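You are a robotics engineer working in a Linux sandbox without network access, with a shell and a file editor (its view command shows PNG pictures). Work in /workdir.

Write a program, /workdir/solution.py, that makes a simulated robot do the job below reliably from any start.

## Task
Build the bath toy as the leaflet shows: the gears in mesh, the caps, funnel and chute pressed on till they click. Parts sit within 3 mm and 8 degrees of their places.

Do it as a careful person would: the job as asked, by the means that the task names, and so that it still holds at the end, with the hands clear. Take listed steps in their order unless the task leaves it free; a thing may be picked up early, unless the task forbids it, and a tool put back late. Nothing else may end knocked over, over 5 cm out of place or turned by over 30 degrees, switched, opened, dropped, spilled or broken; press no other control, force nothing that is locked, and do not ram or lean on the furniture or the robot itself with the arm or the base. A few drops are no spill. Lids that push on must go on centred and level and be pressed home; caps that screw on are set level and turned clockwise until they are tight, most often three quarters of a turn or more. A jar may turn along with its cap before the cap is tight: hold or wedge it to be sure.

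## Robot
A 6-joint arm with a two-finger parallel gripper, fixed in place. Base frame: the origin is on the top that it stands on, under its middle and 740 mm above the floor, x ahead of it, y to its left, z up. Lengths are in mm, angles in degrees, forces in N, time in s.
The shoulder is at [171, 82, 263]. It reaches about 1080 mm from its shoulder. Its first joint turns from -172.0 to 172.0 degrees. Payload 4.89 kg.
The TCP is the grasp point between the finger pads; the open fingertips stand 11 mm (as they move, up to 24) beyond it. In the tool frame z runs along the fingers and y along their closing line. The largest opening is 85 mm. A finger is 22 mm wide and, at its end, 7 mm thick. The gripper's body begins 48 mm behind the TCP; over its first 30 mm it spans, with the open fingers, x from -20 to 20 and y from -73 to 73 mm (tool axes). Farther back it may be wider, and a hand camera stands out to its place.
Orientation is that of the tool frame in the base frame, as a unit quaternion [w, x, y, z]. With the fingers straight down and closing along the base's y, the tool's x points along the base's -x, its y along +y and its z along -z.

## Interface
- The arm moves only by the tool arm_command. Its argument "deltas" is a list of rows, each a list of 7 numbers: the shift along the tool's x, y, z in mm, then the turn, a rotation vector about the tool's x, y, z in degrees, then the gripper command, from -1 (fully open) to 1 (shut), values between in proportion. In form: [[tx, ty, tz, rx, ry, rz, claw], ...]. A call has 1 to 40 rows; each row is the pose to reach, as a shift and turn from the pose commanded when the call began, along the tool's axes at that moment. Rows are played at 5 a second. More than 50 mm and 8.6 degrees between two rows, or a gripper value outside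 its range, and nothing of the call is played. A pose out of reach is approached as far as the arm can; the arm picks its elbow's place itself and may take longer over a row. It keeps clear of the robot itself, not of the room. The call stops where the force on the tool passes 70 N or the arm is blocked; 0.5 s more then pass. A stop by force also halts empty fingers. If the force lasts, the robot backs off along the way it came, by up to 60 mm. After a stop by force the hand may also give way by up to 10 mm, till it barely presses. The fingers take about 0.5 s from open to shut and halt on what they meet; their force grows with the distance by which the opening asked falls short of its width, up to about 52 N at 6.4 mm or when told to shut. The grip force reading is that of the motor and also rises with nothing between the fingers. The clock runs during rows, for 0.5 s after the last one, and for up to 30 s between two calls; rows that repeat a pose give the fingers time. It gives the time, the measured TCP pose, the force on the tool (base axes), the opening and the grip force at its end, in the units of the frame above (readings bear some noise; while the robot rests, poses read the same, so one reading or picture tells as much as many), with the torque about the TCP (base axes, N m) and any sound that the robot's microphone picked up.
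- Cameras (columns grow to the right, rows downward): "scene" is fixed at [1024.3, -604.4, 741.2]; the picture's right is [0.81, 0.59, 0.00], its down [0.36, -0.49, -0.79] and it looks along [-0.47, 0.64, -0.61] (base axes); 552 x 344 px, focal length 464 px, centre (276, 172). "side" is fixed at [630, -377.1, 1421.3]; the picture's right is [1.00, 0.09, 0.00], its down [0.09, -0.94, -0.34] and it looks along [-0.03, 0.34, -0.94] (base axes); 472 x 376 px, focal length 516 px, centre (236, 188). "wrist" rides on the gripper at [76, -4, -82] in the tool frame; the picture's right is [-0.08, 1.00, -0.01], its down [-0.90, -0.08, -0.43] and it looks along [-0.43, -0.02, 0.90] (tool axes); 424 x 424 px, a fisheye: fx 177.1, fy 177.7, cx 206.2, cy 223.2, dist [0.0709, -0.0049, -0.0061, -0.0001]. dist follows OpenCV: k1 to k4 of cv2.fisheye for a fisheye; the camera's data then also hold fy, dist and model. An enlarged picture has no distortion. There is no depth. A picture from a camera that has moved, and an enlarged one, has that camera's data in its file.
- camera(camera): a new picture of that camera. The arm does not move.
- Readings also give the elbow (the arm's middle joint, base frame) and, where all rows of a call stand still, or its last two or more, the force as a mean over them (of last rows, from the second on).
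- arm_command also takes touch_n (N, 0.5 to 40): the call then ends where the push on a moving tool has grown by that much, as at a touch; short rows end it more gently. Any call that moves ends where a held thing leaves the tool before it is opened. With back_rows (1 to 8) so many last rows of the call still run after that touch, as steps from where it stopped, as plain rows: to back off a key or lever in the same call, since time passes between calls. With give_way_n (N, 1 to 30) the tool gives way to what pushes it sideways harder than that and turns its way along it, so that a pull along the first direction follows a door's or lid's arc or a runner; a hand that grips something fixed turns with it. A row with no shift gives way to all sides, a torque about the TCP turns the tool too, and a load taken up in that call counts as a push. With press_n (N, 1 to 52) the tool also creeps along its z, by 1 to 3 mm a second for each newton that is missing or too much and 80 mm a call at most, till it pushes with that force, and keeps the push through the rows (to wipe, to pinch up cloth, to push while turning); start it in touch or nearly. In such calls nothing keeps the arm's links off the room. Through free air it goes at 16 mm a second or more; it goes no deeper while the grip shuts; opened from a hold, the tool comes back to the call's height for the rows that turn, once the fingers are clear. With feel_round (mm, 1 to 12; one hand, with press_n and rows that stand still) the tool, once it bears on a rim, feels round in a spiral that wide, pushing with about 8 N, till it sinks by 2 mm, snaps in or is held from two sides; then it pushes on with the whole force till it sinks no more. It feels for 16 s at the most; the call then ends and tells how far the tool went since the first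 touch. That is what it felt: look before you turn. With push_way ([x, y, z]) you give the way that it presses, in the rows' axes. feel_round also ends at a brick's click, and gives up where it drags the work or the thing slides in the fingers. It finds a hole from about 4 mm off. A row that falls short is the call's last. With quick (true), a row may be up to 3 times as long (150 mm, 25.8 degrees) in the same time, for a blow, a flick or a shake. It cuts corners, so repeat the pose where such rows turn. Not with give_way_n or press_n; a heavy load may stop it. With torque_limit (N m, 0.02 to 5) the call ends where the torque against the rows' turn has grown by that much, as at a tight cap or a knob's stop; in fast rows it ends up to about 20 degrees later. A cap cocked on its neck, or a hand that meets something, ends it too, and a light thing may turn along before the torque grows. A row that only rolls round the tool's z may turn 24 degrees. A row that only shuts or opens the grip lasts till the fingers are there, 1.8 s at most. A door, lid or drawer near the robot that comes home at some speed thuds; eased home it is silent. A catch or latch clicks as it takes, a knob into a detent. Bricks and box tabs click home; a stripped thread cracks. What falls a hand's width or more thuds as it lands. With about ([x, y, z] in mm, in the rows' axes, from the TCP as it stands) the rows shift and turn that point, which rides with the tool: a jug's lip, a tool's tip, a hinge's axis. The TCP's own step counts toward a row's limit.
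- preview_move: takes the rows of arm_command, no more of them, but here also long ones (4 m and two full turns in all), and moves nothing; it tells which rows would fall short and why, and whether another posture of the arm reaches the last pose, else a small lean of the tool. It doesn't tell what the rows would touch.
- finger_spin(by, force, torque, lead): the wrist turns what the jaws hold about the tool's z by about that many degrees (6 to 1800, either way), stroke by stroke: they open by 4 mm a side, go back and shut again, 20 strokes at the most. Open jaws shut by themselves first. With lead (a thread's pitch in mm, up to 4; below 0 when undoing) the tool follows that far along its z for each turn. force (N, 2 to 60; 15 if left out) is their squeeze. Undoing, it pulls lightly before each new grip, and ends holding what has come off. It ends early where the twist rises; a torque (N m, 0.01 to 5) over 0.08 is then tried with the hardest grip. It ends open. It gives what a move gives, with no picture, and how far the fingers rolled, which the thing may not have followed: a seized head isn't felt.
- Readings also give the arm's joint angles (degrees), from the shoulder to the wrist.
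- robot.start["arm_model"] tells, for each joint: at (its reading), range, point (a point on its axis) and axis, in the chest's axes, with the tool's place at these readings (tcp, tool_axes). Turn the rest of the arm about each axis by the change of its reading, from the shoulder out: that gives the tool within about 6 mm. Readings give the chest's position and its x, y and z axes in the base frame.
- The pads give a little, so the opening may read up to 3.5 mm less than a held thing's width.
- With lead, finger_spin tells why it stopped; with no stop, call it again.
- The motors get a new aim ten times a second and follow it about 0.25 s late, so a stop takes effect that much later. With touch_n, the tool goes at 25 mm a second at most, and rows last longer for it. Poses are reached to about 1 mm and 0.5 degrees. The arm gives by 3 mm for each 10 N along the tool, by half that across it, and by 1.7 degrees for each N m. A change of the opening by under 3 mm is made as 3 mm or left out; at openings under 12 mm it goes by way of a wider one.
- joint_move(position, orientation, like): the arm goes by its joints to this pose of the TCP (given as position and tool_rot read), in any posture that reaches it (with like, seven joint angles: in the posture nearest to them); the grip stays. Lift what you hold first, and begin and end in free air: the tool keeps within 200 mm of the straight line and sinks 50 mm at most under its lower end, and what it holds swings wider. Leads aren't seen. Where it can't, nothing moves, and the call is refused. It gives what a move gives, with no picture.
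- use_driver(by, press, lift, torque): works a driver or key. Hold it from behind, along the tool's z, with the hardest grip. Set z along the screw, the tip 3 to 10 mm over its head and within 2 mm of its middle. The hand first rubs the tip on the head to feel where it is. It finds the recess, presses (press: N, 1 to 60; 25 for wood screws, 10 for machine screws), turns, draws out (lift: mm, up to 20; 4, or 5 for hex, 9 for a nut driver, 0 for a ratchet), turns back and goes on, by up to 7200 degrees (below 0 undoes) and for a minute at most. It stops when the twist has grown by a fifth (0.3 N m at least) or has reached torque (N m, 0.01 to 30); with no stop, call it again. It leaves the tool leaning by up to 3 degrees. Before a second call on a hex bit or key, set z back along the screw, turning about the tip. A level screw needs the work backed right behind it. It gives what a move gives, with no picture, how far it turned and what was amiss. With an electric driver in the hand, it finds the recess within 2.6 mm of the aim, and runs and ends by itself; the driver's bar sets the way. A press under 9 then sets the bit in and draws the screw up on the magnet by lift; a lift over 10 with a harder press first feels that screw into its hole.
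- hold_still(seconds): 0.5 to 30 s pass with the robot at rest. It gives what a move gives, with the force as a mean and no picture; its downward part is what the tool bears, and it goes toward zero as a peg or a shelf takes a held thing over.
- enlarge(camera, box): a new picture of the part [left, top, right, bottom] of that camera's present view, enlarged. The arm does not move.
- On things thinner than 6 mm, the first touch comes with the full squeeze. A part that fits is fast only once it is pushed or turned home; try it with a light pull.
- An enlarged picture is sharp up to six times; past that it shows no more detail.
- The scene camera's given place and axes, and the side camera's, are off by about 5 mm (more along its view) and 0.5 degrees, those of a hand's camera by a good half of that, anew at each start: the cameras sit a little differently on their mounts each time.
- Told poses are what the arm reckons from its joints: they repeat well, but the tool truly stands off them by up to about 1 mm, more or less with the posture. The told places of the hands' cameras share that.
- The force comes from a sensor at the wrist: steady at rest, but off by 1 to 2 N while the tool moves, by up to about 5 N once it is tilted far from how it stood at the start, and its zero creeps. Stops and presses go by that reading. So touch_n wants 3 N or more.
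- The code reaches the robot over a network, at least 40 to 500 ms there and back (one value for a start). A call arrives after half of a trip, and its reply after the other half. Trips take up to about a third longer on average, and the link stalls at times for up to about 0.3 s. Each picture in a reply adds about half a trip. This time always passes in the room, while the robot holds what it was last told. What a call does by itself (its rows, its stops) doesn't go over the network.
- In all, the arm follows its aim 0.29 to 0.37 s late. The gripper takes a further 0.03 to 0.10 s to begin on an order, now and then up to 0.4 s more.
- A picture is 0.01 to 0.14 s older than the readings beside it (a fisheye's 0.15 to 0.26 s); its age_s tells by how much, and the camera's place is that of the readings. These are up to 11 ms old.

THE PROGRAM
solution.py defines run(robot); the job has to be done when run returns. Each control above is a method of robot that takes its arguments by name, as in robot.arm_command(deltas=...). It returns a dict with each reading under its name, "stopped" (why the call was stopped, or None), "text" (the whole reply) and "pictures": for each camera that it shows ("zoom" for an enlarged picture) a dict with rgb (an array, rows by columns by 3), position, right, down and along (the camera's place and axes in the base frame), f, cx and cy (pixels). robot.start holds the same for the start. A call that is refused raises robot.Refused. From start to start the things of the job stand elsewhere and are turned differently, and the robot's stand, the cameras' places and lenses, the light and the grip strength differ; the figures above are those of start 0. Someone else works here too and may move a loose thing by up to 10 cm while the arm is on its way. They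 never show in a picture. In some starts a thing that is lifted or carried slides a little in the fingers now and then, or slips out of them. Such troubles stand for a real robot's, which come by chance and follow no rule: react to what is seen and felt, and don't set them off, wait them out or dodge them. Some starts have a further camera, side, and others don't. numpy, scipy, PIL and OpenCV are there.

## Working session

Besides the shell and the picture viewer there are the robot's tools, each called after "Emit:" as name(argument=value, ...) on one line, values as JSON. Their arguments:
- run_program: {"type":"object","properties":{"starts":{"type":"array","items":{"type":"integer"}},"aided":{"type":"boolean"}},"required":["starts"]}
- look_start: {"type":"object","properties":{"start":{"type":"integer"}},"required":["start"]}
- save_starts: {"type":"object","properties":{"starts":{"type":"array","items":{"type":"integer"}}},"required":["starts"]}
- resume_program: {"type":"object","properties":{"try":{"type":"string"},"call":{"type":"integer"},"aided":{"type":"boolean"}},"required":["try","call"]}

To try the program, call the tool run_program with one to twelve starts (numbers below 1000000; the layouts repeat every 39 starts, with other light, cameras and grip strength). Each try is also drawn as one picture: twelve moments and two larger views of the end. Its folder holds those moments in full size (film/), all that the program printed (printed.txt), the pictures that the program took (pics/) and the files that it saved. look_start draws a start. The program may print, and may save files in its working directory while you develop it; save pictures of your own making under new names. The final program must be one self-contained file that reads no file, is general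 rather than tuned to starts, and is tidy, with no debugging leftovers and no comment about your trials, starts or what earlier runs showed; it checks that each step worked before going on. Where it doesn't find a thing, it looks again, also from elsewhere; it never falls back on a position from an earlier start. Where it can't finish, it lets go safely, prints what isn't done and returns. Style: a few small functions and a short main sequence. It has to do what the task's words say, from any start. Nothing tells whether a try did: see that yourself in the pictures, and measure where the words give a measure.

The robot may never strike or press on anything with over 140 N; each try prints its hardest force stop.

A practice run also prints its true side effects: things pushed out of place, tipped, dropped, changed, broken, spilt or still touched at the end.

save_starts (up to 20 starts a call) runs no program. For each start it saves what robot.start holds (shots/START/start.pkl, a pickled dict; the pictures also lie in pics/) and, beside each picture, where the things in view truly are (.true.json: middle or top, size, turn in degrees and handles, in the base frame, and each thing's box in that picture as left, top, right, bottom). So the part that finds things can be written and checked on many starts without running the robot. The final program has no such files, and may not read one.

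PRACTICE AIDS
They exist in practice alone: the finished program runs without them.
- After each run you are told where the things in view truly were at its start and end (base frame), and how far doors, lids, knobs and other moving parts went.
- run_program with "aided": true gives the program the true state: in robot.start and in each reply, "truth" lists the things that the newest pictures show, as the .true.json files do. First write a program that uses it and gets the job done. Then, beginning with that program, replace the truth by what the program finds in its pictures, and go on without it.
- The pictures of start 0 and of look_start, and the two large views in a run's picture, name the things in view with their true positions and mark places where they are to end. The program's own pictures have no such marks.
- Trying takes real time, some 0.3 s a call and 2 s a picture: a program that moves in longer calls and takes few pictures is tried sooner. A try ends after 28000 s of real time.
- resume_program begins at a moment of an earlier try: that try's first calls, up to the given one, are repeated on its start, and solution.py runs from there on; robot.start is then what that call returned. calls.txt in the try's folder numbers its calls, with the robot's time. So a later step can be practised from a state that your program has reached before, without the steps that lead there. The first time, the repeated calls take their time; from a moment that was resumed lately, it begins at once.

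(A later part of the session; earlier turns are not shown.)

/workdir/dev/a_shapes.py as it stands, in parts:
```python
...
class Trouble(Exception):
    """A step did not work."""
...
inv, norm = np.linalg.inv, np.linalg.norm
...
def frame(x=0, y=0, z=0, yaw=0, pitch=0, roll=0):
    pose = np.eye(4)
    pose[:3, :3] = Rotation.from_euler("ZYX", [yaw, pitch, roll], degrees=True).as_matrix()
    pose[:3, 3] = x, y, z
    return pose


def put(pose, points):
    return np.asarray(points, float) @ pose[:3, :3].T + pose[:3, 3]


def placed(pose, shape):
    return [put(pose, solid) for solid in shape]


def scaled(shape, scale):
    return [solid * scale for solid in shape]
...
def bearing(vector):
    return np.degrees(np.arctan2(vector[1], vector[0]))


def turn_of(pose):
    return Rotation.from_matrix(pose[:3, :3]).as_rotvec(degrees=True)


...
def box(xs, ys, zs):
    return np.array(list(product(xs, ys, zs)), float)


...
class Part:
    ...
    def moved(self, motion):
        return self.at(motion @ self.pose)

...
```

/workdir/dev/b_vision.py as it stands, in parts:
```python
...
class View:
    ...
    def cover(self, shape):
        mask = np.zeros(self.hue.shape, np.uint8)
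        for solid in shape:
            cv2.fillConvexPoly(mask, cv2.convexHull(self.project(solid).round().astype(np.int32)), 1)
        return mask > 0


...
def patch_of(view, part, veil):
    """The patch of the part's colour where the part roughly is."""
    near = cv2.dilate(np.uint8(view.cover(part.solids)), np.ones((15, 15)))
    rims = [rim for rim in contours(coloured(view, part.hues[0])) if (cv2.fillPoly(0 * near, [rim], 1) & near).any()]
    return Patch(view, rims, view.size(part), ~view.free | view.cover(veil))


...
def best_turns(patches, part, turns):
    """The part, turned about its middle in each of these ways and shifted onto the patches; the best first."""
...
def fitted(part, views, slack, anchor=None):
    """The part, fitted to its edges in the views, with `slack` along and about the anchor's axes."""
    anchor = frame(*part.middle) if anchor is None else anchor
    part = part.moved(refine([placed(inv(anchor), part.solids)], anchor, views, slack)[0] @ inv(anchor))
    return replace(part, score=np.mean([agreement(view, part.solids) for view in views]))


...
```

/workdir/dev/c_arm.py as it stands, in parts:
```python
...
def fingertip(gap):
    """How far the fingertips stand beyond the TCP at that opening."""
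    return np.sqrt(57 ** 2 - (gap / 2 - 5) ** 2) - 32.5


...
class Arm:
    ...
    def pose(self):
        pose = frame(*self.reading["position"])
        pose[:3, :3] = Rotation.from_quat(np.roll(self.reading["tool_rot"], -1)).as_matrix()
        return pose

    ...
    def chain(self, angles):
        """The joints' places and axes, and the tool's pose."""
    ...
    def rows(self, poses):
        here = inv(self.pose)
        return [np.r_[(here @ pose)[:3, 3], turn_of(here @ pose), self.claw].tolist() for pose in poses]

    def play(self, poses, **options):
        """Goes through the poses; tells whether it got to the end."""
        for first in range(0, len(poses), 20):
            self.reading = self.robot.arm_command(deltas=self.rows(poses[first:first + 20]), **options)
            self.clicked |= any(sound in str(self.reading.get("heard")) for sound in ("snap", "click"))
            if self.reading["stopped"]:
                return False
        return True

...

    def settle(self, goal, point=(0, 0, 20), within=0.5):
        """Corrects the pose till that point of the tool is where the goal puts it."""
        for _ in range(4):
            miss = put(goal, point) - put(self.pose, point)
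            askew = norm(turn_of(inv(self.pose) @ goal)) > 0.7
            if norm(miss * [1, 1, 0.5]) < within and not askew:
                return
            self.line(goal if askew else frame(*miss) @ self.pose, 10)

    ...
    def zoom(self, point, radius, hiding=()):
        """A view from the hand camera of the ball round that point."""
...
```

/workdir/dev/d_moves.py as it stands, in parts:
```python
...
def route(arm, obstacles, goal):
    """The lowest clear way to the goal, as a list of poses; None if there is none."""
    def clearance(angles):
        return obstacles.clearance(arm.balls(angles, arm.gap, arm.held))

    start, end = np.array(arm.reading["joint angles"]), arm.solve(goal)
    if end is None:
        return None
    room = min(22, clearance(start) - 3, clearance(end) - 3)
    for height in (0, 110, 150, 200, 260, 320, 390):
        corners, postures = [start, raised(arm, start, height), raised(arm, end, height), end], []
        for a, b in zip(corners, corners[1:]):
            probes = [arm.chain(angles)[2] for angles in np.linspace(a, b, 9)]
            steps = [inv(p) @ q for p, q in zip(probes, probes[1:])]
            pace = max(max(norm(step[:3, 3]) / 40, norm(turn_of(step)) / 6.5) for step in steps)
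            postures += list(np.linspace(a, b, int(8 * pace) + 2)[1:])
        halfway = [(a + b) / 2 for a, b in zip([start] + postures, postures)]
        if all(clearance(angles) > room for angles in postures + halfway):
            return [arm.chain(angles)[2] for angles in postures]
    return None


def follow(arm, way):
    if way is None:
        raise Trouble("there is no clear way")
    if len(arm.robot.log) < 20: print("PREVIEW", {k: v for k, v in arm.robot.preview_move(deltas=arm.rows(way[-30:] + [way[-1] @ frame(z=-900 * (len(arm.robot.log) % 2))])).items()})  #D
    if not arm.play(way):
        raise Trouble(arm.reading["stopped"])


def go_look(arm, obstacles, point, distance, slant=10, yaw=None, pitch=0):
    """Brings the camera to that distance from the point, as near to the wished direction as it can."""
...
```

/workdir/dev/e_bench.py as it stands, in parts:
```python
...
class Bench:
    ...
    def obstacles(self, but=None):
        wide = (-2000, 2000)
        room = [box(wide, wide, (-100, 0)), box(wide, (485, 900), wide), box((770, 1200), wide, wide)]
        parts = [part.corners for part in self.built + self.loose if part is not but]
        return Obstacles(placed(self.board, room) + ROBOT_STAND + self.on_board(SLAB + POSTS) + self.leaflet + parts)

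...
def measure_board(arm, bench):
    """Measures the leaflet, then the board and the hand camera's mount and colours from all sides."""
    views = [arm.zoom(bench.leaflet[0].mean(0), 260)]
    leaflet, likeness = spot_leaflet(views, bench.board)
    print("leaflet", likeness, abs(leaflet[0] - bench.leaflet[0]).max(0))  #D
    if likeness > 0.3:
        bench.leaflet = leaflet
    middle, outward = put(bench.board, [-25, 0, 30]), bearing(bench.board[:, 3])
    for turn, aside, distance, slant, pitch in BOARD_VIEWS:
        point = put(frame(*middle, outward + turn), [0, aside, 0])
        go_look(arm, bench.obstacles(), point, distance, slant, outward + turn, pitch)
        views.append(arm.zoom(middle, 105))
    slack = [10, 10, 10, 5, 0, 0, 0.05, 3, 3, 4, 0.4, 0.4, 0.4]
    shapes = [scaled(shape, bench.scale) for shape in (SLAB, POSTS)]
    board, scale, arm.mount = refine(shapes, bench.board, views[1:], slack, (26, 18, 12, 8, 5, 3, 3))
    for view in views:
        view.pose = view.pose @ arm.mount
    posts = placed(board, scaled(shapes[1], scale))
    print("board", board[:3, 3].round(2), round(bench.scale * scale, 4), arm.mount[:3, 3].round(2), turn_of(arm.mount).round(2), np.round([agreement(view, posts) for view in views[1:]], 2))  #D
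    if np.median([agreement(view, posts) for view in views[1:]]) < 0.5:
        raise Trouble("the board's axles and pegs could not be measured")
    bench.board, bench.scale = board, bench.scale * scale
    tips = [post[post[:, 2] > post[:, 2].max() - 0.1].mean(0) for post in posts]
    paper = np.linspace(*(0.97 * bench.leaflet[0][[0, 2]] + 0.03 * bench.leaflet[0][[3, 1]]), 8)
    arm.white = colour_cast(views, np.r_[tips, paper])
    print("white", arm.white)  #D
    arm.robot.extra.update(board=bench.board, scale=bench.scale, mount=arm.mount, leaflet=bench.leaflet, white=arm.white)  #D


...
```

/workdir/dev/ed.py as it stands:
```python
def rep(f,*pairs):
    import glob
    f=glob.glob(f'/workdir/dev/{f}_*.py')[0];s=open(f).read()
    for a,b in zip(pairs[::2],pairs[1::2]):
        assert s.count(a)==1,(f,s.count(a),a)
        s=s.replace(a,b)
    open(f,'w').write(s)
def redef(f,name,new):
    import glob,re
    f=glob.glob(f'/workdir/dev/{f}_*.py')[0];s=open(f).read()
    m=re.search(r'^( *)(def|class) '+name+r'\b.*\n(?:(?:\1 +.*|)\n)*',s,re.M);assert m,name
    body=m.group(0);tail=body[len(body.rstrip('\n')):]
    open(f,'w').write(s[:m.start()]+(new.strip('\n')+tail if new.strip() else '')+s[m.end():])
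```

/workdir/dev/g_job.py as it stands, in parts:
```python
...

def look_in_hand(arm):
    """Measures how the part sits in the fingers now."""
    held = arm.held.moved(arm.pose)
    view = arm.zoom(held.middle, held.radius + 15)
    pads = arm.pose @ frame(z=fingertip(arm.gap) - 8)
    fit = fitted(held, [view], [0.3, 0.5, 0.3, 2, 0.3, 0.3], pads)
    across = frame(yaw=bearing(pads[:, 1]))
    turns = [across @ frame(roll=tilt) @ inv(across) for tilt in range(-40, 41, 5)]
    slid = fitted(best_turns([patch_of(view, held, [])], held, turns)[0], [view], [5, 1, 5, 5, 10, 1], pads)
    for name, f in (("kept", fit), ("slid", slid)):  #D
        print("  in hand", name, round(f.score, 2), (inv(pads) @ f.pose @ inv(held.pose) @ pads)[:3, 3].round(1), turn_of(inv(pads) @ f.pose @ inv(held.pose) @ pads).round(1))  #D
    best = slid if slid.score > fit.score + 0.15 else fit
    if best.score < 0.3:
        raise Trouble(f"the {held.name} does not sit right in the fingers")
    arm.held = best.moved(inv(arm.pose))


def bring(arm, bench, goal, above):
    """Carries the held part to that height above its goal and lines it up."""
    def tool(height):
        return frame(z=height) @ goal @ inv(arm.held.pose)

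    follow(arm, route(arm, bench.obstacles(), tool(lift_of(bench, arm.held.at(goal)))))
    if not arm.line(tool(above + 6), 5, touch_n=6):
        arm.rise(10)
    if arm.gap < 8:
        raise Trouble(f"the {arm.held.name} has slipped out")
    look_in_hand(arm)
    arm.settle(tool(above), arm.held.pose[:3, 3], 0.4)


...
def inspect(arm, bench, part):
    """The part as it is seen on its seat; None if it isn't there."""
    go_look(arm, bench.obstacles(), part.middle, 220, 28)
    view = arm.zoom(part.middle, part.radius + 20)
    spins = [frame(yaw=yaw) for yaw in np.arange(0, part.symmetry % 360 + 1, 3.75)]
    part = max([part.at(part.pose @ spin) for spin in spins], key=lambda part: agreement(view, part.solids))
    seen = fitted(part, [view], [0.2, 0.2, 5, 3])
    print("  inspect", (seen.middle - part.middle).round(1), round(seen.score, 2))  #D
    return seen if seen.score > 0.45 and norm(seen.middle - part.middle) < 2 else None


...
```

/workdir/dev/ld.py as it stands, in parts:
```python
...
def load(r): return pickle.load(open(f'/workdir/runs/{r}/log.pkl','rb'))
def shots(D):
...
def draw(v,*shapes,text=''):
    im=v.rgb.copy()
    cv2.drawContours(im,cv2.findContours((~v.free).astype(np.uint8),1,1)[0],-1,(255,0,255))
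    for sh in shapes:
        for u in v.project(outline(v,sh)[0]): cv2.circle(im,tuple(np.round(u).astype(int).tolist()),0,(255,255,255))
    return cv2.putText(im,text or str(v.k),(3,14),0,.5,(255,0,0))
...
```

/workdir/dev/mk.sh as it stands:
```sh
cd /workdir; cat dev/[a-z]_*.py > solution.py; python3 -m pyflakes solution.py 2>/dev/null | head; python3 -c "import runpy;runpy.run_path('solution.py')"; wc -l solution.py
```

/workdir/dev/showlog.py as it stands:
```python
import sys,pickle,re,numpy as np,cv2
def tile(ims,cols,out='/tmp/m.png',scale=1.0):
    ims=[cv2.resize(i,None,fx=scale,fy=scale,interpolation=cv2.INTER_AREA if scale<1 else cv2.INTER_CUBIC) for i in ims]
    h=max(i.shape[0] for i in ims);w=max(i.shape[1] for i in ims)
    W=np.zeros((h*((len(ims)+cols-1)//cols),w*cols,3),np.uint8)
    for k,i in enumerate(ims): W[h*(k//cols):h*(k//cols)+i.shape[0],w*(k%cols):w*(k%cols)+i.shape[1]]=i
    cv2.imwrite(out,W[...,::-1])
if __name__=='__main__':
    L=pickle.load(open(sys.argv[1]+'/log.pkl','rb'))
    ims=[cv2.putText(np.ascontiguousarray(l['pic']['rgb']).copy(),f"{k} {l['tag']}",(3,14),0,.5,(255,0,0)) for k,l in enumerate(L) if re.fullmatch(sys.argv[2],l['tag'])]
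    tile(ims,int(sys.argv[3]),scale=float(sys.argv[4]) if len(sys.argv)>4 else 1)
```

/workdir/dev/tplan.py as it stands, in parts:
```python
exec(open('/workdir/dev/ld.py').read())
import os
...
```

```bash
cd /workdir && grep PREVIEW runs/010_start3/trace.txt | cut -c1-500 | head -3; grep -v -e 'go_look' -e PREVIEW -e ' pic ' -e 'loose' runs/010_start3/trace.txt | cut -c1-190 | head -150
```

```text
PREVIEW {'stopped': None, 'text': 'every row is in reach', 'every row is in reach': '', 'pictures': {}}
PREVIEW {'stopped': None, 'text': 'every row is in reach', 'every row is in reach': '', 'pictures': {}}
PREVIEW {'stopped': None, 'text': 'would fall short: row 8 (row 8: joint 3 at its end (1 is at the shoulder); short by 235.0 mm and 0.0 degrees; no clear posture reaches the last pose from here)', 'would fall short': 'row 8 (row 8: joint 3 at its end (1 is at the shoulder); short by 235.0 mm and 0.0 degrees; no clear posture reaches the last pose from here)', 'pictures': {}}
leaflet 0.28129494270767885 [40.2326829  36.8400252  22.87905123]
board [ 540.06 -146.65   -7.22] 0.9412 [0.37 1.93 0.59] [-0.39  0.15 -0.  ] [1.   0.97 0.98 0.98 0.96 0.99 0.95 1.  ]
white [1.0285993 1.0060754 0.9666007]
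STEP large gear
    upright 0.95 [ 725.9 -224.8   -7.9] 0.9 [ 725.9 -225.    -6.8]
  found large gear [ 725.9 -225.     9.2] tilt 0 score 0.9
  grip 0 0.0 [ 543. -157.   10.]
    #63 t81.0 play<jaws<take n3  p[719.7, -221.0, 113.9] f[0.6, 0.0, 0.0] g33.3  
    #64 t82.3 play<follow<take n3  p[726.1, -225.2, 114.1] f[-0.2, 0.3, 0.0] g33.3  
    #65 t83.3 play<line<take n2  p[725.0, -225.3, 69.8] f[0.0, 0.0, 0.0] g33.3  
  last look [-1.3  0.2  0. ] 0.0
Trying again: the large gear has moved
    #68 t86.1 play<jaws<release n3  p[725.1, -225.2, 70.1] f[0.0, -0.2, -0.2] g41.1  
    #69 t87.5 play<line<rise n4  p[725.7, -225.4, 130.3] f[0.1, 0.0, -0.6] g41.1  
    #70 t89.2 play<jaws<release n3  p[725.7, -225.6, 130.0] f[-0.3, 0.1, -0.8] g84.7  
STEP large gear
    upright 0.96 [ 695.9 -159.8   -7. ] 0.89 [ 695.7 -160.2   -6.4]
  found large gear [ 695.7 -160.2    9.6] tilt 0 score 0.89
  grip 0 0.0 [ 543. -157.   10.]
    #83 t103.6 play<jaws<take n3  p[689.4, -157.9, 114.8] f[0.2, -0.4, -0.3] g33.3  
    #84 t104.9 play<follow<take n3  p[695.8, -160.5, 114.3] f[0.0, -0.2, -0.3] g33.3  
    #85 t106.0 play<line<take n2  p[696.0, -160.6, 69.6] f[-0.2, 0.1, 0.3] g33.3  
  last look [ 0.1 -0.1  0. ] 0.88
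    #88 t108.1 play<line<settle n1  p[694.9, -160.9, 60.3] f[0.4, 0.1, -0.2] g33.3  
    #89 t108.9 play<line<settle n1  p[695.8, -159.6, 60.4] f[-0.1, -0.4, -0.6] g33.3  
    #90 t109.8 play<line<settle n1  p[695.8, -160.8, 60.2] f[0.0, 0.1, -0.3] g33.3  
    #91 t110.7 play<line<settle n1  p[695.8, -159.8, 59.3] f[0.5, -0.4, 0.0] g33.3  
    #92 t112.5 play<line<take n6 {'touch_n': 6} p[695.9, -160.6, 30.6] f[-0.3, -0.1, -0.2] g33.3  
    #93 t114.0 play<jaws<take n3  p[695.9, -160.6, 30.7] f[0.1, -0.1, 0.4] g20.4  
    #94 t114.9 play<line<take n1  p[695.9, -160.7, 31.5] f[0.2, 0.0, -0.3] g20.4  
    #95 t116.7 play<line<rise n6  p[695.9, -160.3, 115.7] f[0.0, -0.1, -1.0] g20.4  
    #96 t118.6 play<follow<bring n6  p[542.9, -157.7, 114.6] f[0.3, -0.1, -0.7] g20.4  
    #97 t120.1 play<line<bring n4 {'touch_n': 6} p[543.0, -157.5, 98.5] f[0.1, -0.2, -0.8] g20.4  
  in hand kept 0.99 [-0.1 -0.6  0.4] [ 0.1 -0.7  0.1]
  in hand slid 0.99 [-0.1 -0.6  0.4] [ 0.2 -0.9  0.1]
    #100 t122.3 play<line<settle n1  p[542.7, -157.9, 93.1] f[-0.5, 0.0, -0.4] g20.4  
    #101 t123.1 play<line<settle n1  p[542.5, -156.5, 93.0] f[0.2, -0.2, -0.4] g20.4  
    #102 t124.0 play<line<settle n1  p[542.6, -156.6, 92.9] f[0.2, 0.0, -0.1] g20.4  
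    #103 t124.9 play<line<settle n1  p[542.6, -157.7, 92.6] f[-0.3, 0.1, -0.2] g20.4  
    #104 t128.9 play<line<lower n17 {'touch_n': 6} p[542.9, -158.1, 47.9] f[0.0, -0.1, 0.2] g20.4 stopped in row 17: the force on the tool changed by as much as was ask 
  lower 0.9 [ 0.1 -1.1]
    #105 t130.4 play<jaws<release n3  p[542.9, -158.1, 47.8] f[-0.1, -0.2, -0.2] g28.5  
    #106 t131.9 play<line<rise n4  p[543.0, -157.9, 107.8] f[-0.1, 0.2, -0.4] g28.5  
    #107 t133.6 play<jaws<release n3  p[543.0, -158.0, 107.9] f[0.3, -0.1, -0.8] g85.1  
  inspect [ 0.2 -0.3  1. ] 0.88
STEP small gear
    upright 0.89 [ 785.  -343.5   -5.8] 0.85 [ 785.1 -344.1   -7. ]
  found small gear [ 785.1 -344.1    9. ] tilt 0 score 0.85
  grip 0 0.0 [ 580. -120.   10.]
    #120 t149.2 play<jaws<take n3  p[779.6, -340.9, 114.7] f[0.6, 0.2, -0.5] g33.7  
    #121 t150.5 play<follow<take n3  p[784.7, -344.7, 113.7] f[0.0, 0.1, -0.2] g33.7  
    #122 t151.5 play<line<take n2  p[785.4, -343.9, 69.4] f[0.6, -0.5, -0.5] g33.7  
  last look [ 0.1 -0.1  0. ] 0.89
    #125 t153.6 play<line<settle n1  p[785.1, -343.4, 60.0] f[0.6, -0.1, -0.2] g33.7  
    #126 t154.5 play<line<settle n1  p[785.4, -344.5, 59.0] f[0.2, 0.0, 0.0] g33.7  
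    #127 t155.3 play<line<settle n1  p[785.5, -344.3, 59.9] f[0.1, 0.5, -0.3] g33.7  
    #128 t157.4 play<line<take n7 {'touch_n': 6} p[784.3, -343.8, 29.7] f[0.5, 0.3, -0.2] g33.7  
    #129 t158.9 play<jaws<take n3  p[784.3, -343.7, 29.8] f[0.6, 0.3, 0.1] g20.0  
    #130 t159.8 play<line<take n1  p[784.3, -343.8, 30.8] f[0.3, 0.4, -0.3] g20.0  
    #131 t161.6 play<line<rise n6  p[784.7, -343.8, 114.8] f[0.3, 0.1, -1.1] g20.0  
    #132 t164.5 play<follow<bring n11  p[579.6, -118.4, 114.1] f[0.1, -0.5, -0.8] g20.0  
    #133 t166.0 play<line<bring n4 {'touch_n': 6} p[579.8, -119.8, 97.7] f[0.5, 0.1, -0.4] g19.6  
  in hand kept 1.0 [-0.1  0.5 -0.1] [ 0.1 -1.6  0.8]
  in hand slid 1.0 [ 0.1  0.5 -0.4] [ 0.3 -2.2  1. ]
    #136 t168.2 play<line<settle n1  p[579.7, -119.6, 92.2] f[0.3, 0.1, -0.5] g19.6  
    #137 t172.4 play<line<lower n17 {'touch_n': 6} p[579.4, -120.3, 46.9] f[0.1, 0.4, 0.0] g19.6 stopped in row 17: the force on the tool changed by as much as was ask 
  lower 0.6 [-0.2 -0.4]
    #138 t173.9 play<jaws<release n3  p[579.4, -120.3, 46.9] f[0.1, -0.1, 0.1] g28.1  
    #139 t175.5 play<line<rise n5  p[579.3, -119.8, 106.5] f[0.6, 0.2, -0.8] g28.1  
    #140 t177.2 play<jaws<release n3  p[579.3, -119.9, 106.3] f[0.4, -0.3, -1.0] g84.7  
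  inspect [ 0.4 -0.2 -0.4] 0.7
STEP paddle wheel
    upright 0.98 [ 332.5 -204.7   -5.4] 0.93 [ 332.7 -204.7   -6.3]
  found paddle wheel [ 332.7 -204.7    9.7] tilt 0 score 0.93
  grip 0 0.0 [ 496. -140.   10.]
    #153 t191.5 play<jaws<take n3  p[326.5, -204.1, 114.6] f[0.6, 0.0, -0.6] g33.3  
    #154 t192.8 play<follow<take n3  p[332.0, -204.0, 125.0] f[0.3, -0.5, -0.9] g33.3  
    #155 t193.9 play<line<take n2  p[332.7, -204.6, 80.4] f[0.1, -0.2, -0.6] g33.3  
  last look [0.1 0.1 0. ] 0.89
    #158 t195.9 play<line<settle n1  p[332.9, -204.8, 70.8] f[-0.1, 0.1, 0.0] g33.3  
    #159 t197.8 play<line<take n6 {'touch_n': 6} p[332.8, -205.0, 41.5] f[0.0, -0.5, -0.1] g33.3  
    #160 t199.3 play<jaws<take n3  p[332.9, -205.0, 41.6] f[0.5, -0.2, -0.4] g20.0  
    #161 t200.2 play<line<take n1  p[332.8, -205.0, 42.6] f[0.0, -0.3, -0.6] g20.0  
    #162 t202.0 play<line<rise n6  p[332.6, -204.6, 126.5] f[0.3, -0.1, -1.2] g20.0  
    #163 t204.3 play<follow<bring n8  p[496.1, -139.1, 125.2] f[0.4, -0.3, -0.7] g20.0  
    #164 t205.8 play<line<bring n4 {'touch_n': 6} p[496.5, -140.7, 109.7] f[0.0, -0.2, -0.7] g20.0  
  in hand kept 0.98 [-0.2 -0.5 -0.1] [-0.  -0.2  0.5]
  in hand slid 0.98 [-0.2 -0.5 -0.1] [-0.1 -0.2  0.5]
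    #167 t207.9 play<line<settle n1  p[495.1, -140.1, 103.4] f[0.2, -0.2, -0.6] g20.0  
    #168 t208.8 play<line<settle n1  p[495.9, -138.6, 103.3] f[0.3, -0.2, -0.4] g20.0  
    #169 t209.7 play<line<settle n1  p[495.1, -139.9, 103.0] f[0.0, 0.2, -0.3] g20.0  
    #170 t210.6 play<line<settle n1  p[495.1, -139.9, 103.0] f[-0.2, 0.3, -0.2] g20.0  
    #171 t214.6 play<line<lower n17 {'touch_n': 6} p[495.9, -139.5, 58.3] f[0.4, -0.4, 0.2] g19.6 stopped in row 17: the force on the tool changed by as much as was ask 
  lower 0.9 [ 0.4 -0. ]
    #172 t216.1 play<jaws<release n3  p[495.9, -139.5, 58.2] f[0.2, -0.1, -0.6] g27.8  
    #173 t217.6 play<line<rise n4  p[495.8, -139.2, 118.3] f[0.4, -0.2, -1.2] g27.8  
    #174 t219.6 play<jaws<release n3  p[495.8, -139.2, 118.1] f[0.3, 0.3, -0.8] g85.1  
  inspect [0.3 0.5 0.6] 0.95
STEP cap
    upright 0.85 [570.1 -24.4  -5.7] 0.95 [570.3 -24.1  -6.9]
  found cap [570.3 -24.1   0.6] tilt 0 score 0.95
  grip 0 0.0 [ 543. -157.   43.]
    #187 t233.6 play<jaws<take n3  p[563.9, -24.1, 105.6] f[0.4, -0.1, -0.2] g35.1  
    #188 t236.5 play<follow<take n11  p[570.3, -23.9, 105.4] f[0.1, 0.0, -0.8] g35.1  
    #189 t237.6 play<line<take n2  p[570.4, -23.7, 60.6] f[-0.2, 0.3, 0.2] g35.1  
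  last look [0.1 0.3 0. ] 1.0
    #192 t239.9 play<line<settle n2  p[570.6, -23.7, 50.4] f[0.3, 0.0, 0.0] g35.1  
    #193 t241.8 play<line<take n6 {'touch_n': 6} p[570.4, -24.5, 20.7] f[0.1, -0.2, -0.4] g35.1  
    #194 t243.2 play<jaws<take n3  p[570.4, -24.5, 20.7] f[0.1, 0.0, 0.4] g22.6  
    #195 t244.1 play<line<take n1  p[570.3, -24.5, 21.7] f[0.6, 0.0, -0.3] g22.6  
    #196 t246.0 play<line<rise n6  p[570.0, -24.4, 106.1] f[-0.4, -0.5, -0.8] g22.6  
    #197 t247.9 play<follow<bring n6  p[542.5, -158.4, 105.0] f[-0.1, 0.3, -0.7] g22.6  
    #198 t249.4 play<line<bring n4 {'touch_n': 6} p[543.3, -157.8, 89.6] f[-0.1, -0.3, 0.1] g22.6  
  in hand kept 0.86 [-0.  -0.2  0.8] [0.  0.1 0.6]
  in hand slid 0.84 [-0.4 -0.3  0.5] [0.  5.7 0.4]
    #201 t251.5 play<line<settle n1  p[541.8, -158.3, 83.9] f[0.1, -0.2, 0.0] g22.6  
    #202 t252.4 play<line<settle n1  p[541.7, -158.3, 83.9] f[0.5, -0.5, 0.0] g22.6  
    #203 t253.3 play<line<settle n1  p[542.3, -157.2, 83.8] f[0.0, -0.3, -0.1] g22.6  
    #204 t254.1 play<line<settle n1  p[541.7, -158.3, 83.7] f[0.0, -0.2, -0.2] g22.6  
    #205 t256.0 play<line<lower n6 {'touch_n': 6} p[542.1, -158.1, 71.8] f[0.2, 0.1, 1.0] g22.6 stopped in row 6: the force on the tool changed by as much as was aske 
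  lower 0.7 [ 0.1 -0.1]
    #206 t257.9 play<press<mount n6 {'press_n': 12} p[542.5, -158.1, 71.6] f[-2.2, 1.6, 11.0] g22.6  
    #207 t259.8 play<press<mount n6 {'press_n': 24} p[542.4, -157.7, 70.6] f[-6.0, 3.9, 23.7] g22.6  {'heard': 'snap'}
    #208 t261.6 play<jaws<release n3  p[542.3, -157.6, 70.6] f[-0.1, -0.3, -0.3] g30.3  
    #209 t263.1 play<line<rise n4  p[541.9, -157.6, 121.9] f[0.0, -0.2, -0.7] g30.3  
    #210 t264.8 play<jaws<release n3  p[542.0, -158.0, 121.9] f[0.0, -0.2, -0.4] g85.1  
  inspect [-0.3 -0.6  1.5] 1.0
STEP cap
    upright 0.88 [ 795.1 -285.7   -5.8] 0.92 [ 795.4 -285.5   -6.5]
  found cap [ 795.4 -285.5    1. ] tilt 0 score 0.92
  grip 0 0.0 [ 580. -120.   43.]
    #223 t279.8 play<jaws<take n3  p[790.2, -289.7, 106.5] f[0.0, 0.1, 0.0] g35.9  
    #224 t281.1 play<follow<take n3  p[795.5, -285.7, 104.9] f[-0.1, -0.2, -0.3] g35.9  
    #225 t282.1 play<line<take n2  p[795.3, -285.9, 60.5] f[-0.2, -0.4, -0.1] g35.9  
  last look [-0.2 -0.1  0. ] 1.0
    #228 t284.2 play<line<settle n1  p[795.2, -285.8, 51.7] f[-0.1, 0.2, 0.1] g35.9  
    #229 t286.3 play<line<take n7 {'touch_n': 6} p[795.1, -285.6, 20.8] f[-0.1, 0.1, 0.0] g35.9  
    #230 t287.8 play<jaws<take n3  p[796.3, -285.6, 21.0] f[0.4, 0.0, 0.9] g22.6  
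    #231 t288.6 play<line<take n1  p[795.0, -285.4, 22.1] f[0.1, 0.5, -0.5] g22.6  
    #232 t290.5 play<line<rise n6  p[795.4, -285.4, 105.4] f[-0.1, -0.2, -0.8] g22.6  
    #233 t293.2 play<follow<bring n10  p[580.9, -117.9, 103.5] f[-0.2, 0.0, -0.2] g22.6  
    #234 t294.5 play<line<bring n3 {'touch_n': 6} p[579.9, -119.4, 89.5] f[-0.2, -0.3, -0.2] g22.6  
  in hand kept 0.87 [-0.4  0.1  0.7] [-0.   0.1  0.2]
  in hand slid 0.85 [-0.7  0.1  0.5] [0.  4.9 0.8]
    #237 t296.6 play<line<settle n1  p[580.0, -120.2, 83.5] f[-0.4, 0.1, -0.1] g22.6  
    #238 t297.5 play<line<settle n1  p[580.1, -119.2, 83.4] f[0.1, -0.2, -0.8] g22.6  
    #239 t298.4 play<line<settle n1  p[580.0, -120.1, 83.5] f[0.1, 0.0, -0.5] g22.6  
    #240 t300.2 play<line<lower n6 {'touch_n': 6} p[580.0, -120.2, 71.8] f[-0.1, -0.1, -0.2] g22.6 stopped in row 6: the force on the tool changed by as much as was aske 
  lower 1.2 [-0.  -0.4]
    #241 t302.1 play<press<mount n6 {'press_n': 12} p[580.4, -120.3, 71.6] f[-3.3, 1.7, 12.2] g22.6  
```

```bash
cd /workdir && grep -h -e inspect -e '^leaflet' -e '^board' -e 'in hand' -e lower runs/010_start[34]/trace.txt | grep -v '#' | cut -c1-150; cat > dev/sv.py <<'E'
exec(open('/workdir/dev/ld.py').read())
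import re
ims=[]
for r in sys.argv[1].split(','):
    D=load(r if 'start' in r else r.replace(':','_start'))
    for v in shots(D):
        a=sys.argv[2]
        m=re.fullmatch(r'(\d+)-(\d+)',a)
        if (int(m[1])<=v.k<=int(m[2])) if m else (re.search(a,'<'.join(v.stack)) or str(v.k) in a.split(',')):
            ims.append(draw(v,*[s for k,s in D.get('drawn',[]) if k==v.k][-1:],text=f'{r} {v.k} '+[s for s in v.stack if s!='zoom'][0]))
tile(ims[:int(sys.argv[5]) if len(sys.argv)>5 else 99],int(sys.argv[3]),scale=float(sys.argv[4]))
E
python3 dev/sv.py 010:3,010:4 'inspect|look_in_hand|^zoom<find_board' 6 0.5
```

```text
leaflet 0.28129494270767885 [40.2326829  36.8400252  22.87905123]
board [ 540.06 -146.65   -7.22] 0.9412 [0.37 1.93 0.59] [-0.39  0.15 -0.  ] [1.   0.97 0.98 0.98 0.96 0.99 0.95 1.  ]
  in hand kept 0.99 [-0.1 -0.6  0.4] [ 0.1 -0.7  0.1]
  in hand slid 0.99 [-0.1 -0.6  0.4] [ 0.2 -0.9  0.1]
  lower 0.9 [ 0.1 -1.1]
  inspect [ 0.2 -0.3  1. ] 0.88
  in hand kept 1.0 [-0.1  0.5 -0.1] [ 0.1 -1.6  0.8]
  in hand slid 1.0 [ 0.1  0.5 -0.4] [ 0.3 -2.2  1. ]
  lower 0.6 [-0.2 -0.4]
  inspect [ 0.4 -0.2 -0.4] 0.7
  in hand kept 0.98 [-0.2 -0.5 -0.1] [-0.  -0.2  0.5]
  in hand slid 0.98 [-0.2 -0.5 -0.1] [-0.1 -0.2  0.5]
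  lower 0.9 [ 0.4 -0. ]
  inspect [0.3 0.5 0.6] 0.95
  in hand kept 0.86 [-0.  -0.2  0.8] [0.  0.1 0.6]
  in hand slid 0.84 [-0.4 -0.3  0.5] [0.  5.7 0.4]
  lower 0.7 [ 0.1 -0.1]
  inspect [-0.3 -0.6  1.5] 1.0
  in hand kept 0.87 [-0.4  0.1  0.7] [-0.   0.1  0.2]
  in hand slid 0.85 [-0.7  0.1  0.5] [0.  4.9 0.8]
  lower 1.2 [-0.  -0.4]
  inspect [-0.5 -0.9  2.2] 1.0
leaflet 0.4791713065933853 [18.93244109  8.46351131  4.39620166]
board [ 512.97 -310.45   -8.8 ] 0.9451 [-1.65  0.22  5.04] [-0.07  0.16 -0.16] [0.99 1.   0.94 0.99 0.97 0.93 1.   0.95]
  in hand kept 0.99 [-0.4  0.   0.8] [-0.1 -0.1  0.4]
  in hand slid 0.99 [-0.3  0.   0.7] [-0.1 -0.5  0.5]
  lower -0.1 [0.5 0.1]
  inspect [0.4 0.6 0.8] 0.91
  in hand kept 0.91 [-0.2 -0.  -0.1] [-0.1 -2.5  0.2]
  in hand slid 0.9 [-0.2 -0.1 -0.1] [-0.4 -2.7  0.1]
  lower 1.1 [0.6 0.3]
  inspect [0.7 0.1 0.4] 0.77
  in hand kept 0.97 [-0.4  0.7  0.5] [-0.   0.2 -0.6]
  in hand slid 0.97 [-0.4  0.7  0.5] [ 0.   0.3 -0.6]
  lower 7.1 [-0.2  0.1]
  lower 0.1 [-0. -0.]
  inspect [ 0.1 -0.2 -0.3] 0.92
  in hand kept 0.98 [-1.1  0.1  2.2] [-0.   0.1  1.7]
  in hand slid 0.95 [-1.3 -0.   1.8] [  0.5   5.5 -11.8]
  lower 5.1 [0.9 0.1]
  inspect [-0.6 -0.1  2. ] 0.98
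```

View /tmp/m.png

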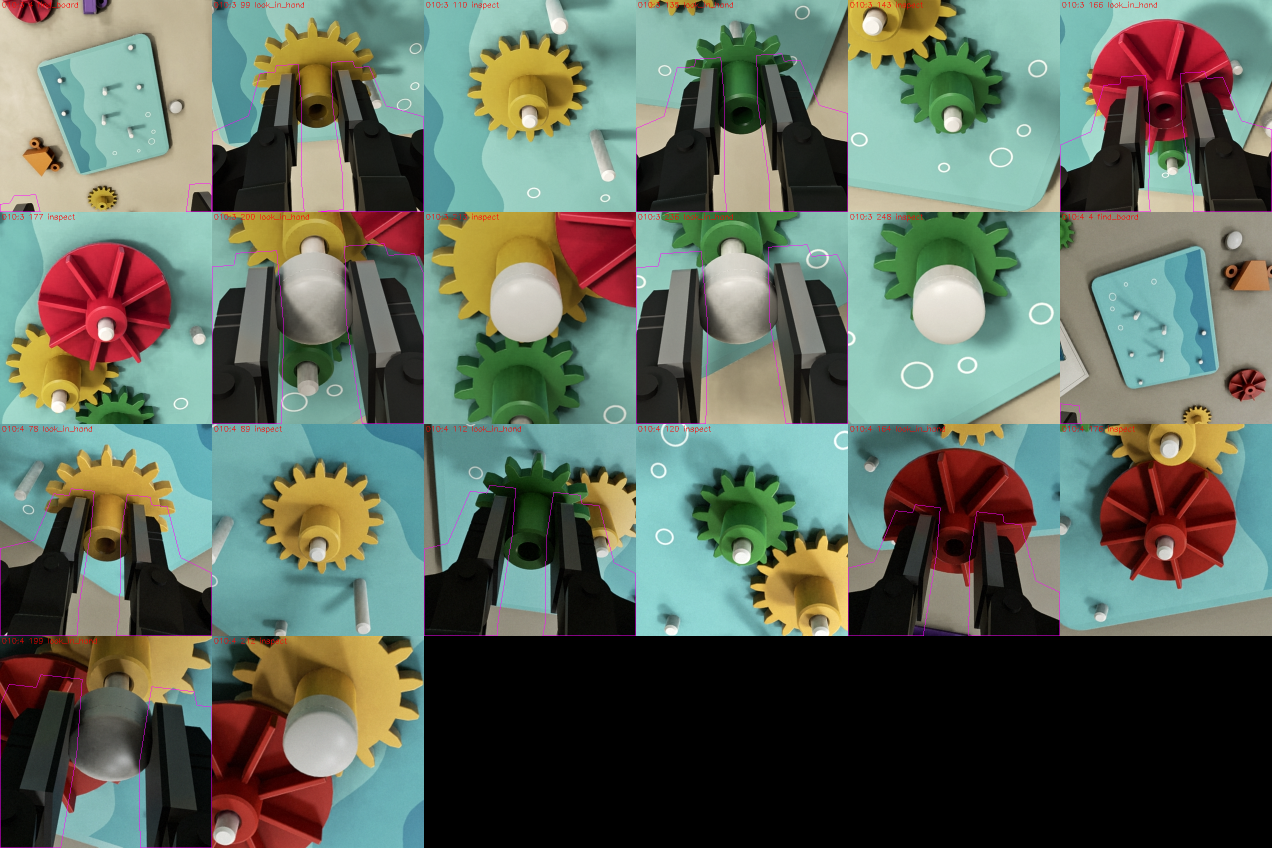

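```bash
cd /workdir && cat > /tmp/e.py <<'E'
exec(open('/workdir/dev/ed.py').read())
redef('d','follow','''
def follow(arm, way):
    if way is None:
        raise Trouble("there is no clear way")
    if not arm.play(way):
        raise Trouble(arm.reading["stopped"])
    if norm((arm.pose - way[-1])[:3, 3]) > 12:
        raise Trouble("the arm fell short")
''')
rep('d','''            return [arm.chain(angles)[2] for angles in postures]
''','''            way = [arm.chain(angles)[2] for angles in postures]
            if arm.reaches(way):
                return way
''')
rep('c','''    def play(''','''    def reaches(self, poses):
        reply = self.robot.preview_move(deltas=self.rows(poses[::-(len(poses) // 40 + 1)][::-1]))
        if "would fall short" in reply: print("    PREVIEW", reply["text"][:200])  #D
        return "would fall short" not in reply

    def play(''',
'''        for _ in range(4):
            miss =''','''        for gain in (1, 0.7, 0.5, 0.5):
            miss =''',"frame(*miss) @ self.pose","frame(*gain * miss) @ self.pose",
"point=(0, 0, 20), within=0.5","point=(0, 0, 20), within=0.8")
rep('e','''    views = [arm.zoom(bench.leaflet[0].mean(0), 260)]
''','''    face = bench.leaflet[0][:4].mean(0)
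    go_look(arm, bench.obstacles(), face, 370, 25, bearing(bench.board[:, 1]), -15)
    views = [arm.zoom(face, 290)]
''')
redef('g','look_in_hand','''
def look_in_hand(arm):
    """Measures how the part sits in the fingers: as it was gripped, or slid and turned between the pads."""
    held, pads = arm.held.moved(arm.pose), arm.pose @ frame(z=fingertip(arm.gap) - 8)
    view = arm.zoom(held.middle, held.radius + 15)
    view.free |= view.cover([put(pads, box((-13, 13), (-arm.gap / 2 - 3, arm.gap / 2 + 3), (-30, 12)))])
    kept = fitted(held, [view], [1, 1, 0, 2], pads)
    across = frame(yaw=bearing(pads[:, 1]))
    turns = [across @ frame(roll=tilt) @ inv(across) for tilt in range(-40, 41, 5)]
    slid = [fitted(part, [view], [5, 1, 5, 5, 10], pads) for part in (kept, best_turns([patch_of(view, held, [])], held, turns)[0])]
    for f in [kept] + slid:  #D
        print("  in hand", round(f.score, 2), (inv(pads) @ f.pose @ inv(held.pose) @ pads)[:3, 3].round(1), turn_of(inv(pads) @ f.pose @ inv(held.pose) @ pads).round(1))  #D
    unmoved = norm(kept.middle - held.middle) < 1.8
    best = max([kept] + slid, key=lambda part: part.score + 0.15 * (part is kept and unmoved))
    arm.robot.extra.setdefault("drawn", []).append((len(arm.robot.log), best.solids))  #D
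    if best.score < 0.3:
        raise Trouble(f"the {held.name} does not sit right in the fingers")
    arm.held = best.moved(inv(arm.pose))
''')
rep('g',"[0.2, 0.2, 5, 3]","[1, 1, 5, 3]","part.middle) < 2 else","part.middle) < 4.5 else","arm.held.pose[:3, 3], 0.4)","arm.held.pose[:3, 3], 0.5)")
rep('a',"for solid in shape]\n\n\ndef wrap","for solid in shape]\n\n\ndef wrap")
E
python3 /tmp/e.py; sh dev/mk.sh
cat > dev/tr.sh <<'E'
grep -v -e ' pic ' -e '^    loose' /workdir/runs/$1_start$2/trace.txt | awk '!/^    #/ || /stopped|heard|lean|short|ended/' | grep -v '<lower n.*changed by as much' | cut -c1-${3:-170}
E
```

```text
1186 solution.py
```

Emit:
run_program(starts=[0,3,8,35])

```text
start 0: the program ran to its end; ended at 504 s after 439 calls; force stops 0; side effects: none; picture: runs/011_start0/film.png
truly, at the start (base frame, mm): paddle wheel middle [960.0, 80.0, 17.0], turned 166.0 degrees; large gear middle [724.0, 70.0, 17.0], turned 147.0 degrees; small gear middle [434.0, -98.0, 17.0], turned 122.0 degrees; hub cap middle [235.0, 299.0, 8.0], turned -19.0 degrees; hub cap middle [880.0, 45.0, 8.0], turned 155.0 degrees; hub cap middle [867.0, 170.0, 8.0], turned 54.0 degrees; toy funnel middle [339.0, 229.0, 15.0], turned -44.0 degrees; water chute middle [186.0, 48.0, 14.0], turned -107.0 degrees
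truly, at the end (base frame, mm): paddle wheel middle [545.0, 135.0, 35.0], turned -148.0 degrees; large gear middle [591.0, 108.0, 35.0], turned 146.0 degrees; small gear middle [637.0, 141.0, 35.0], turned 167.0 degrees; hub cap middle [637.0, 141.0, 62.0], turned -55.0 degrees; hub cap middle [590.0, 108.0, 61.0], turned 164.0 degrees; hub cap middle [867.0, 170.0, 8.0], turned 54.0 degrees; toy funnel middle [339.0, 229.0, 15.0], turned -44.0 degrees; water chute middle [186.0, 48.0, 14.0], turned -107.0 degrees; leaflet middle [720.0, 440.0, 134.0], turned -9.0 degrees
Trying again: there is no room to press the cap
Trying again: the cap can't be gripped where it lies
Trying again: the cap can't be gripped where it lies
Trying again: the cap can't be gripped where it lies
Trying again: the cap can't be gripped where it lies
Trying again: the cap can't be gripped where it lies
Trying again: the cap can't be gripped where it lies
Trying again: the cap can't be gripped where it lies
Not done: cap, cap, chute, funnel (the cap could not be fitted). cpu 19

start 3: the program ran to its end; ended at 420 s after 448 calls; force stops 0; side effects: none; picture: runs/011_start3/film.png
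truly, at the start (base frame, mm): paddle wheel middle [333.0, -205.0, 10.0], turned 42.0 degrees; large gear middle [726.0, -225.0, 10.0], turned -3.0 degrees; small gear middle [785.0, -344.0, 10.0], turned 68.0 degrees; hub cap middle [571.0, -24.0, 1.0], turned -135.0 degrees; hub cap middle [799.0, -177.0, 1.0], turned -115.0 degrees; hub cap middle [796.0, -285.0, 1.0], turned 13.0 degrees; toy funnel middle [585.0, -302.0, 8.0], turned -166.0 degrees; water chute middle [339.0, -105.0, 7.0], turned 176.0 degrees; leaflet middle [487.0, 177.0, 135.0], turned -1.0 degrees
truly, at the end (base frame, mm): paddle wheel middle [496.0, -140.0, 27.0], turned 42.0 degrees; large gear middle [542.0, -157.0, 27.0], turned -2.0 degrees; small gear middle [580.0, -120.0, 27.0], turned 88.0 degrees; hub cap middle [543.0, -157.0, 51.0], turned -151.0 degrees; hub cap middle [799.0, -177.0, 1.0], turned -115.0 degrees; hub cap middle [582.0, -118.0, 55.0], turned 26.0 degrees; toy funnel middle [585.0, -302.0, 8.0], turned -166.0 degrees; water chute middle [339.0, -105.0, 7.0], turned 176.0 degrees; leaflet middle [487.0, 177.0, 135.0], turned -1.0 degrees
Trying again: the cap does not go over its post
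Trying again: the cap can't be gripped where it lies
Trying again: the cap can't be gripped where it lies
Trying again: the cap can't be gripped where it lies
Trying again: the cap can't be gripped where it lies
Trying again: the cap can't be gripped where it lies
Trying again: the cap can't be gripped where it lies
Trying again: the cap can't be gripped where it lies
Not done: cap, cap, chute, funnel (the cap could not be fitted). cpu 21

start 8: the program ran to its end; ended at 521 s after 547 calls; force stops 1, the hardest at 126 N; side effects: none; picture: runs/011_start8/film.png
truly, at the start (base frame, mm): paddle wheel middle [307.0, -152.0, 15.0], turned 38.0 degrees; large gear middle [641.0, -154.0, 15.0], turned 146.0 degrees; small gear middle [775.0, -404.0, 15.0], turned 174.0 degrees; hub cap middle [500.0, -162.0, 5.0], turned -108.0 degrees; hub cap middle [278.0, -291.0, 5.0], turned -125.0 degrees; hub cap middle [208.0, -95.0, 5.0], turned -153.0 degrees; toy funnel middle [200.0, -423.0, 13.0], turned -145.0 degrees; water chute middle [775.0, -561.0, 11.0], turned -13.0 degrees
truly, at the end (base frame, mm): paddle wheel middle [488.0, -322.0, 34.0], turned 33.0 degrees; large gear middle [438.0, -294.0, 34.0], turned 125.0 degrees; small gear middle [389.0, -330.0, 34.0], turned 168.0 degrees; hub cap middle [438.0, -294.0, 62.0], turned -106.0 degrees; hub cap middle [278.0, -291.0, 5.0], turned -125.0 degrees; hub cap middle [201.0, -89.0, 5.0], turned -150.0 degrees; toy funnel middle [200.0, -423.0, 13.0], turned -145.0 degrees; water chute middle [775.0, -561.0, 11.0], turned -13.0 degrees
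Trying again: the fingers missed the cap
Trying again: the fingers missed the cap
Trying again: the fingers missed the cap
Trying again: the fingers missed the cap
Trying again: the fingers missed the cap
Trying again: the fingers missed the cap
Trying again: the fingers missed the cap
Trying again: the fingers missed the cap
Not done: cap, cap, chute, funnel (the cap could not be fitted). cpu 18

start 35: the program ran to its end; ended at 684 s after 665 calls; force stops 0; side effects: none; picture: runs/011_start35/film.png
truly, at the start (base frame, mm): paddle wheel middle [18.0, 423.0, 11.0], turned 144.0 degrees; large gear middle [260.0, 625.0, 11.0], turned -64.0 degrees; small gear middle [115.0, 880.0, 11.0], turned -83.0 degrees; hub cap middle [293.0, 298.0, 1.0], turned 135.0 degrees; hub cap middle [72.0, 797.0, 1.0], turned 142.0 degrees; hub cap middle [12.0, 838.0, 1.0], turned -79.0 degrees; toy funnel middle [320.0, 458.0, 9.0], turned -82.0 degrees; water chute middle [122.0, 463.0, 8.0], turned 6.0 degrees
truly, at the end (base frame, mm): paddle wheel middle [117.0, 559.0, 29.0], turned 148.0 degrees; large gear middle [121.0, 612.0, 29.0], turned 59.0 degrees; small gear middle [70.0, 640.0, 29.0], turned -73.0 degrees; hub cap middle [70.0, 640.0, 56.0], turned -172.0 degrees; hub cap middle [121.0, 612.0, 56.0], turned 148.0 degrees; hub cap middle [117.0, 558.0, 56.0], turned -97.0 degrees; toy funnel middle [320.0, 458.0, 9.0], turned -82.0 degrees; water chute middle [167.0, 385.0, 8.0], turned 13.0 degrees; leaflet middle [-192.0, 503.0, 131.0], turned 106.0 degrees
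Trying again: stopped in row 6: the held thing left the tool; the commanded pose is now the measured one
Trying again: there is no clear way
Trying again: there is no clear way
Trying again: there is no clear way
Not done: chute, funnel (the chute could not be fitted). cpu 24
```

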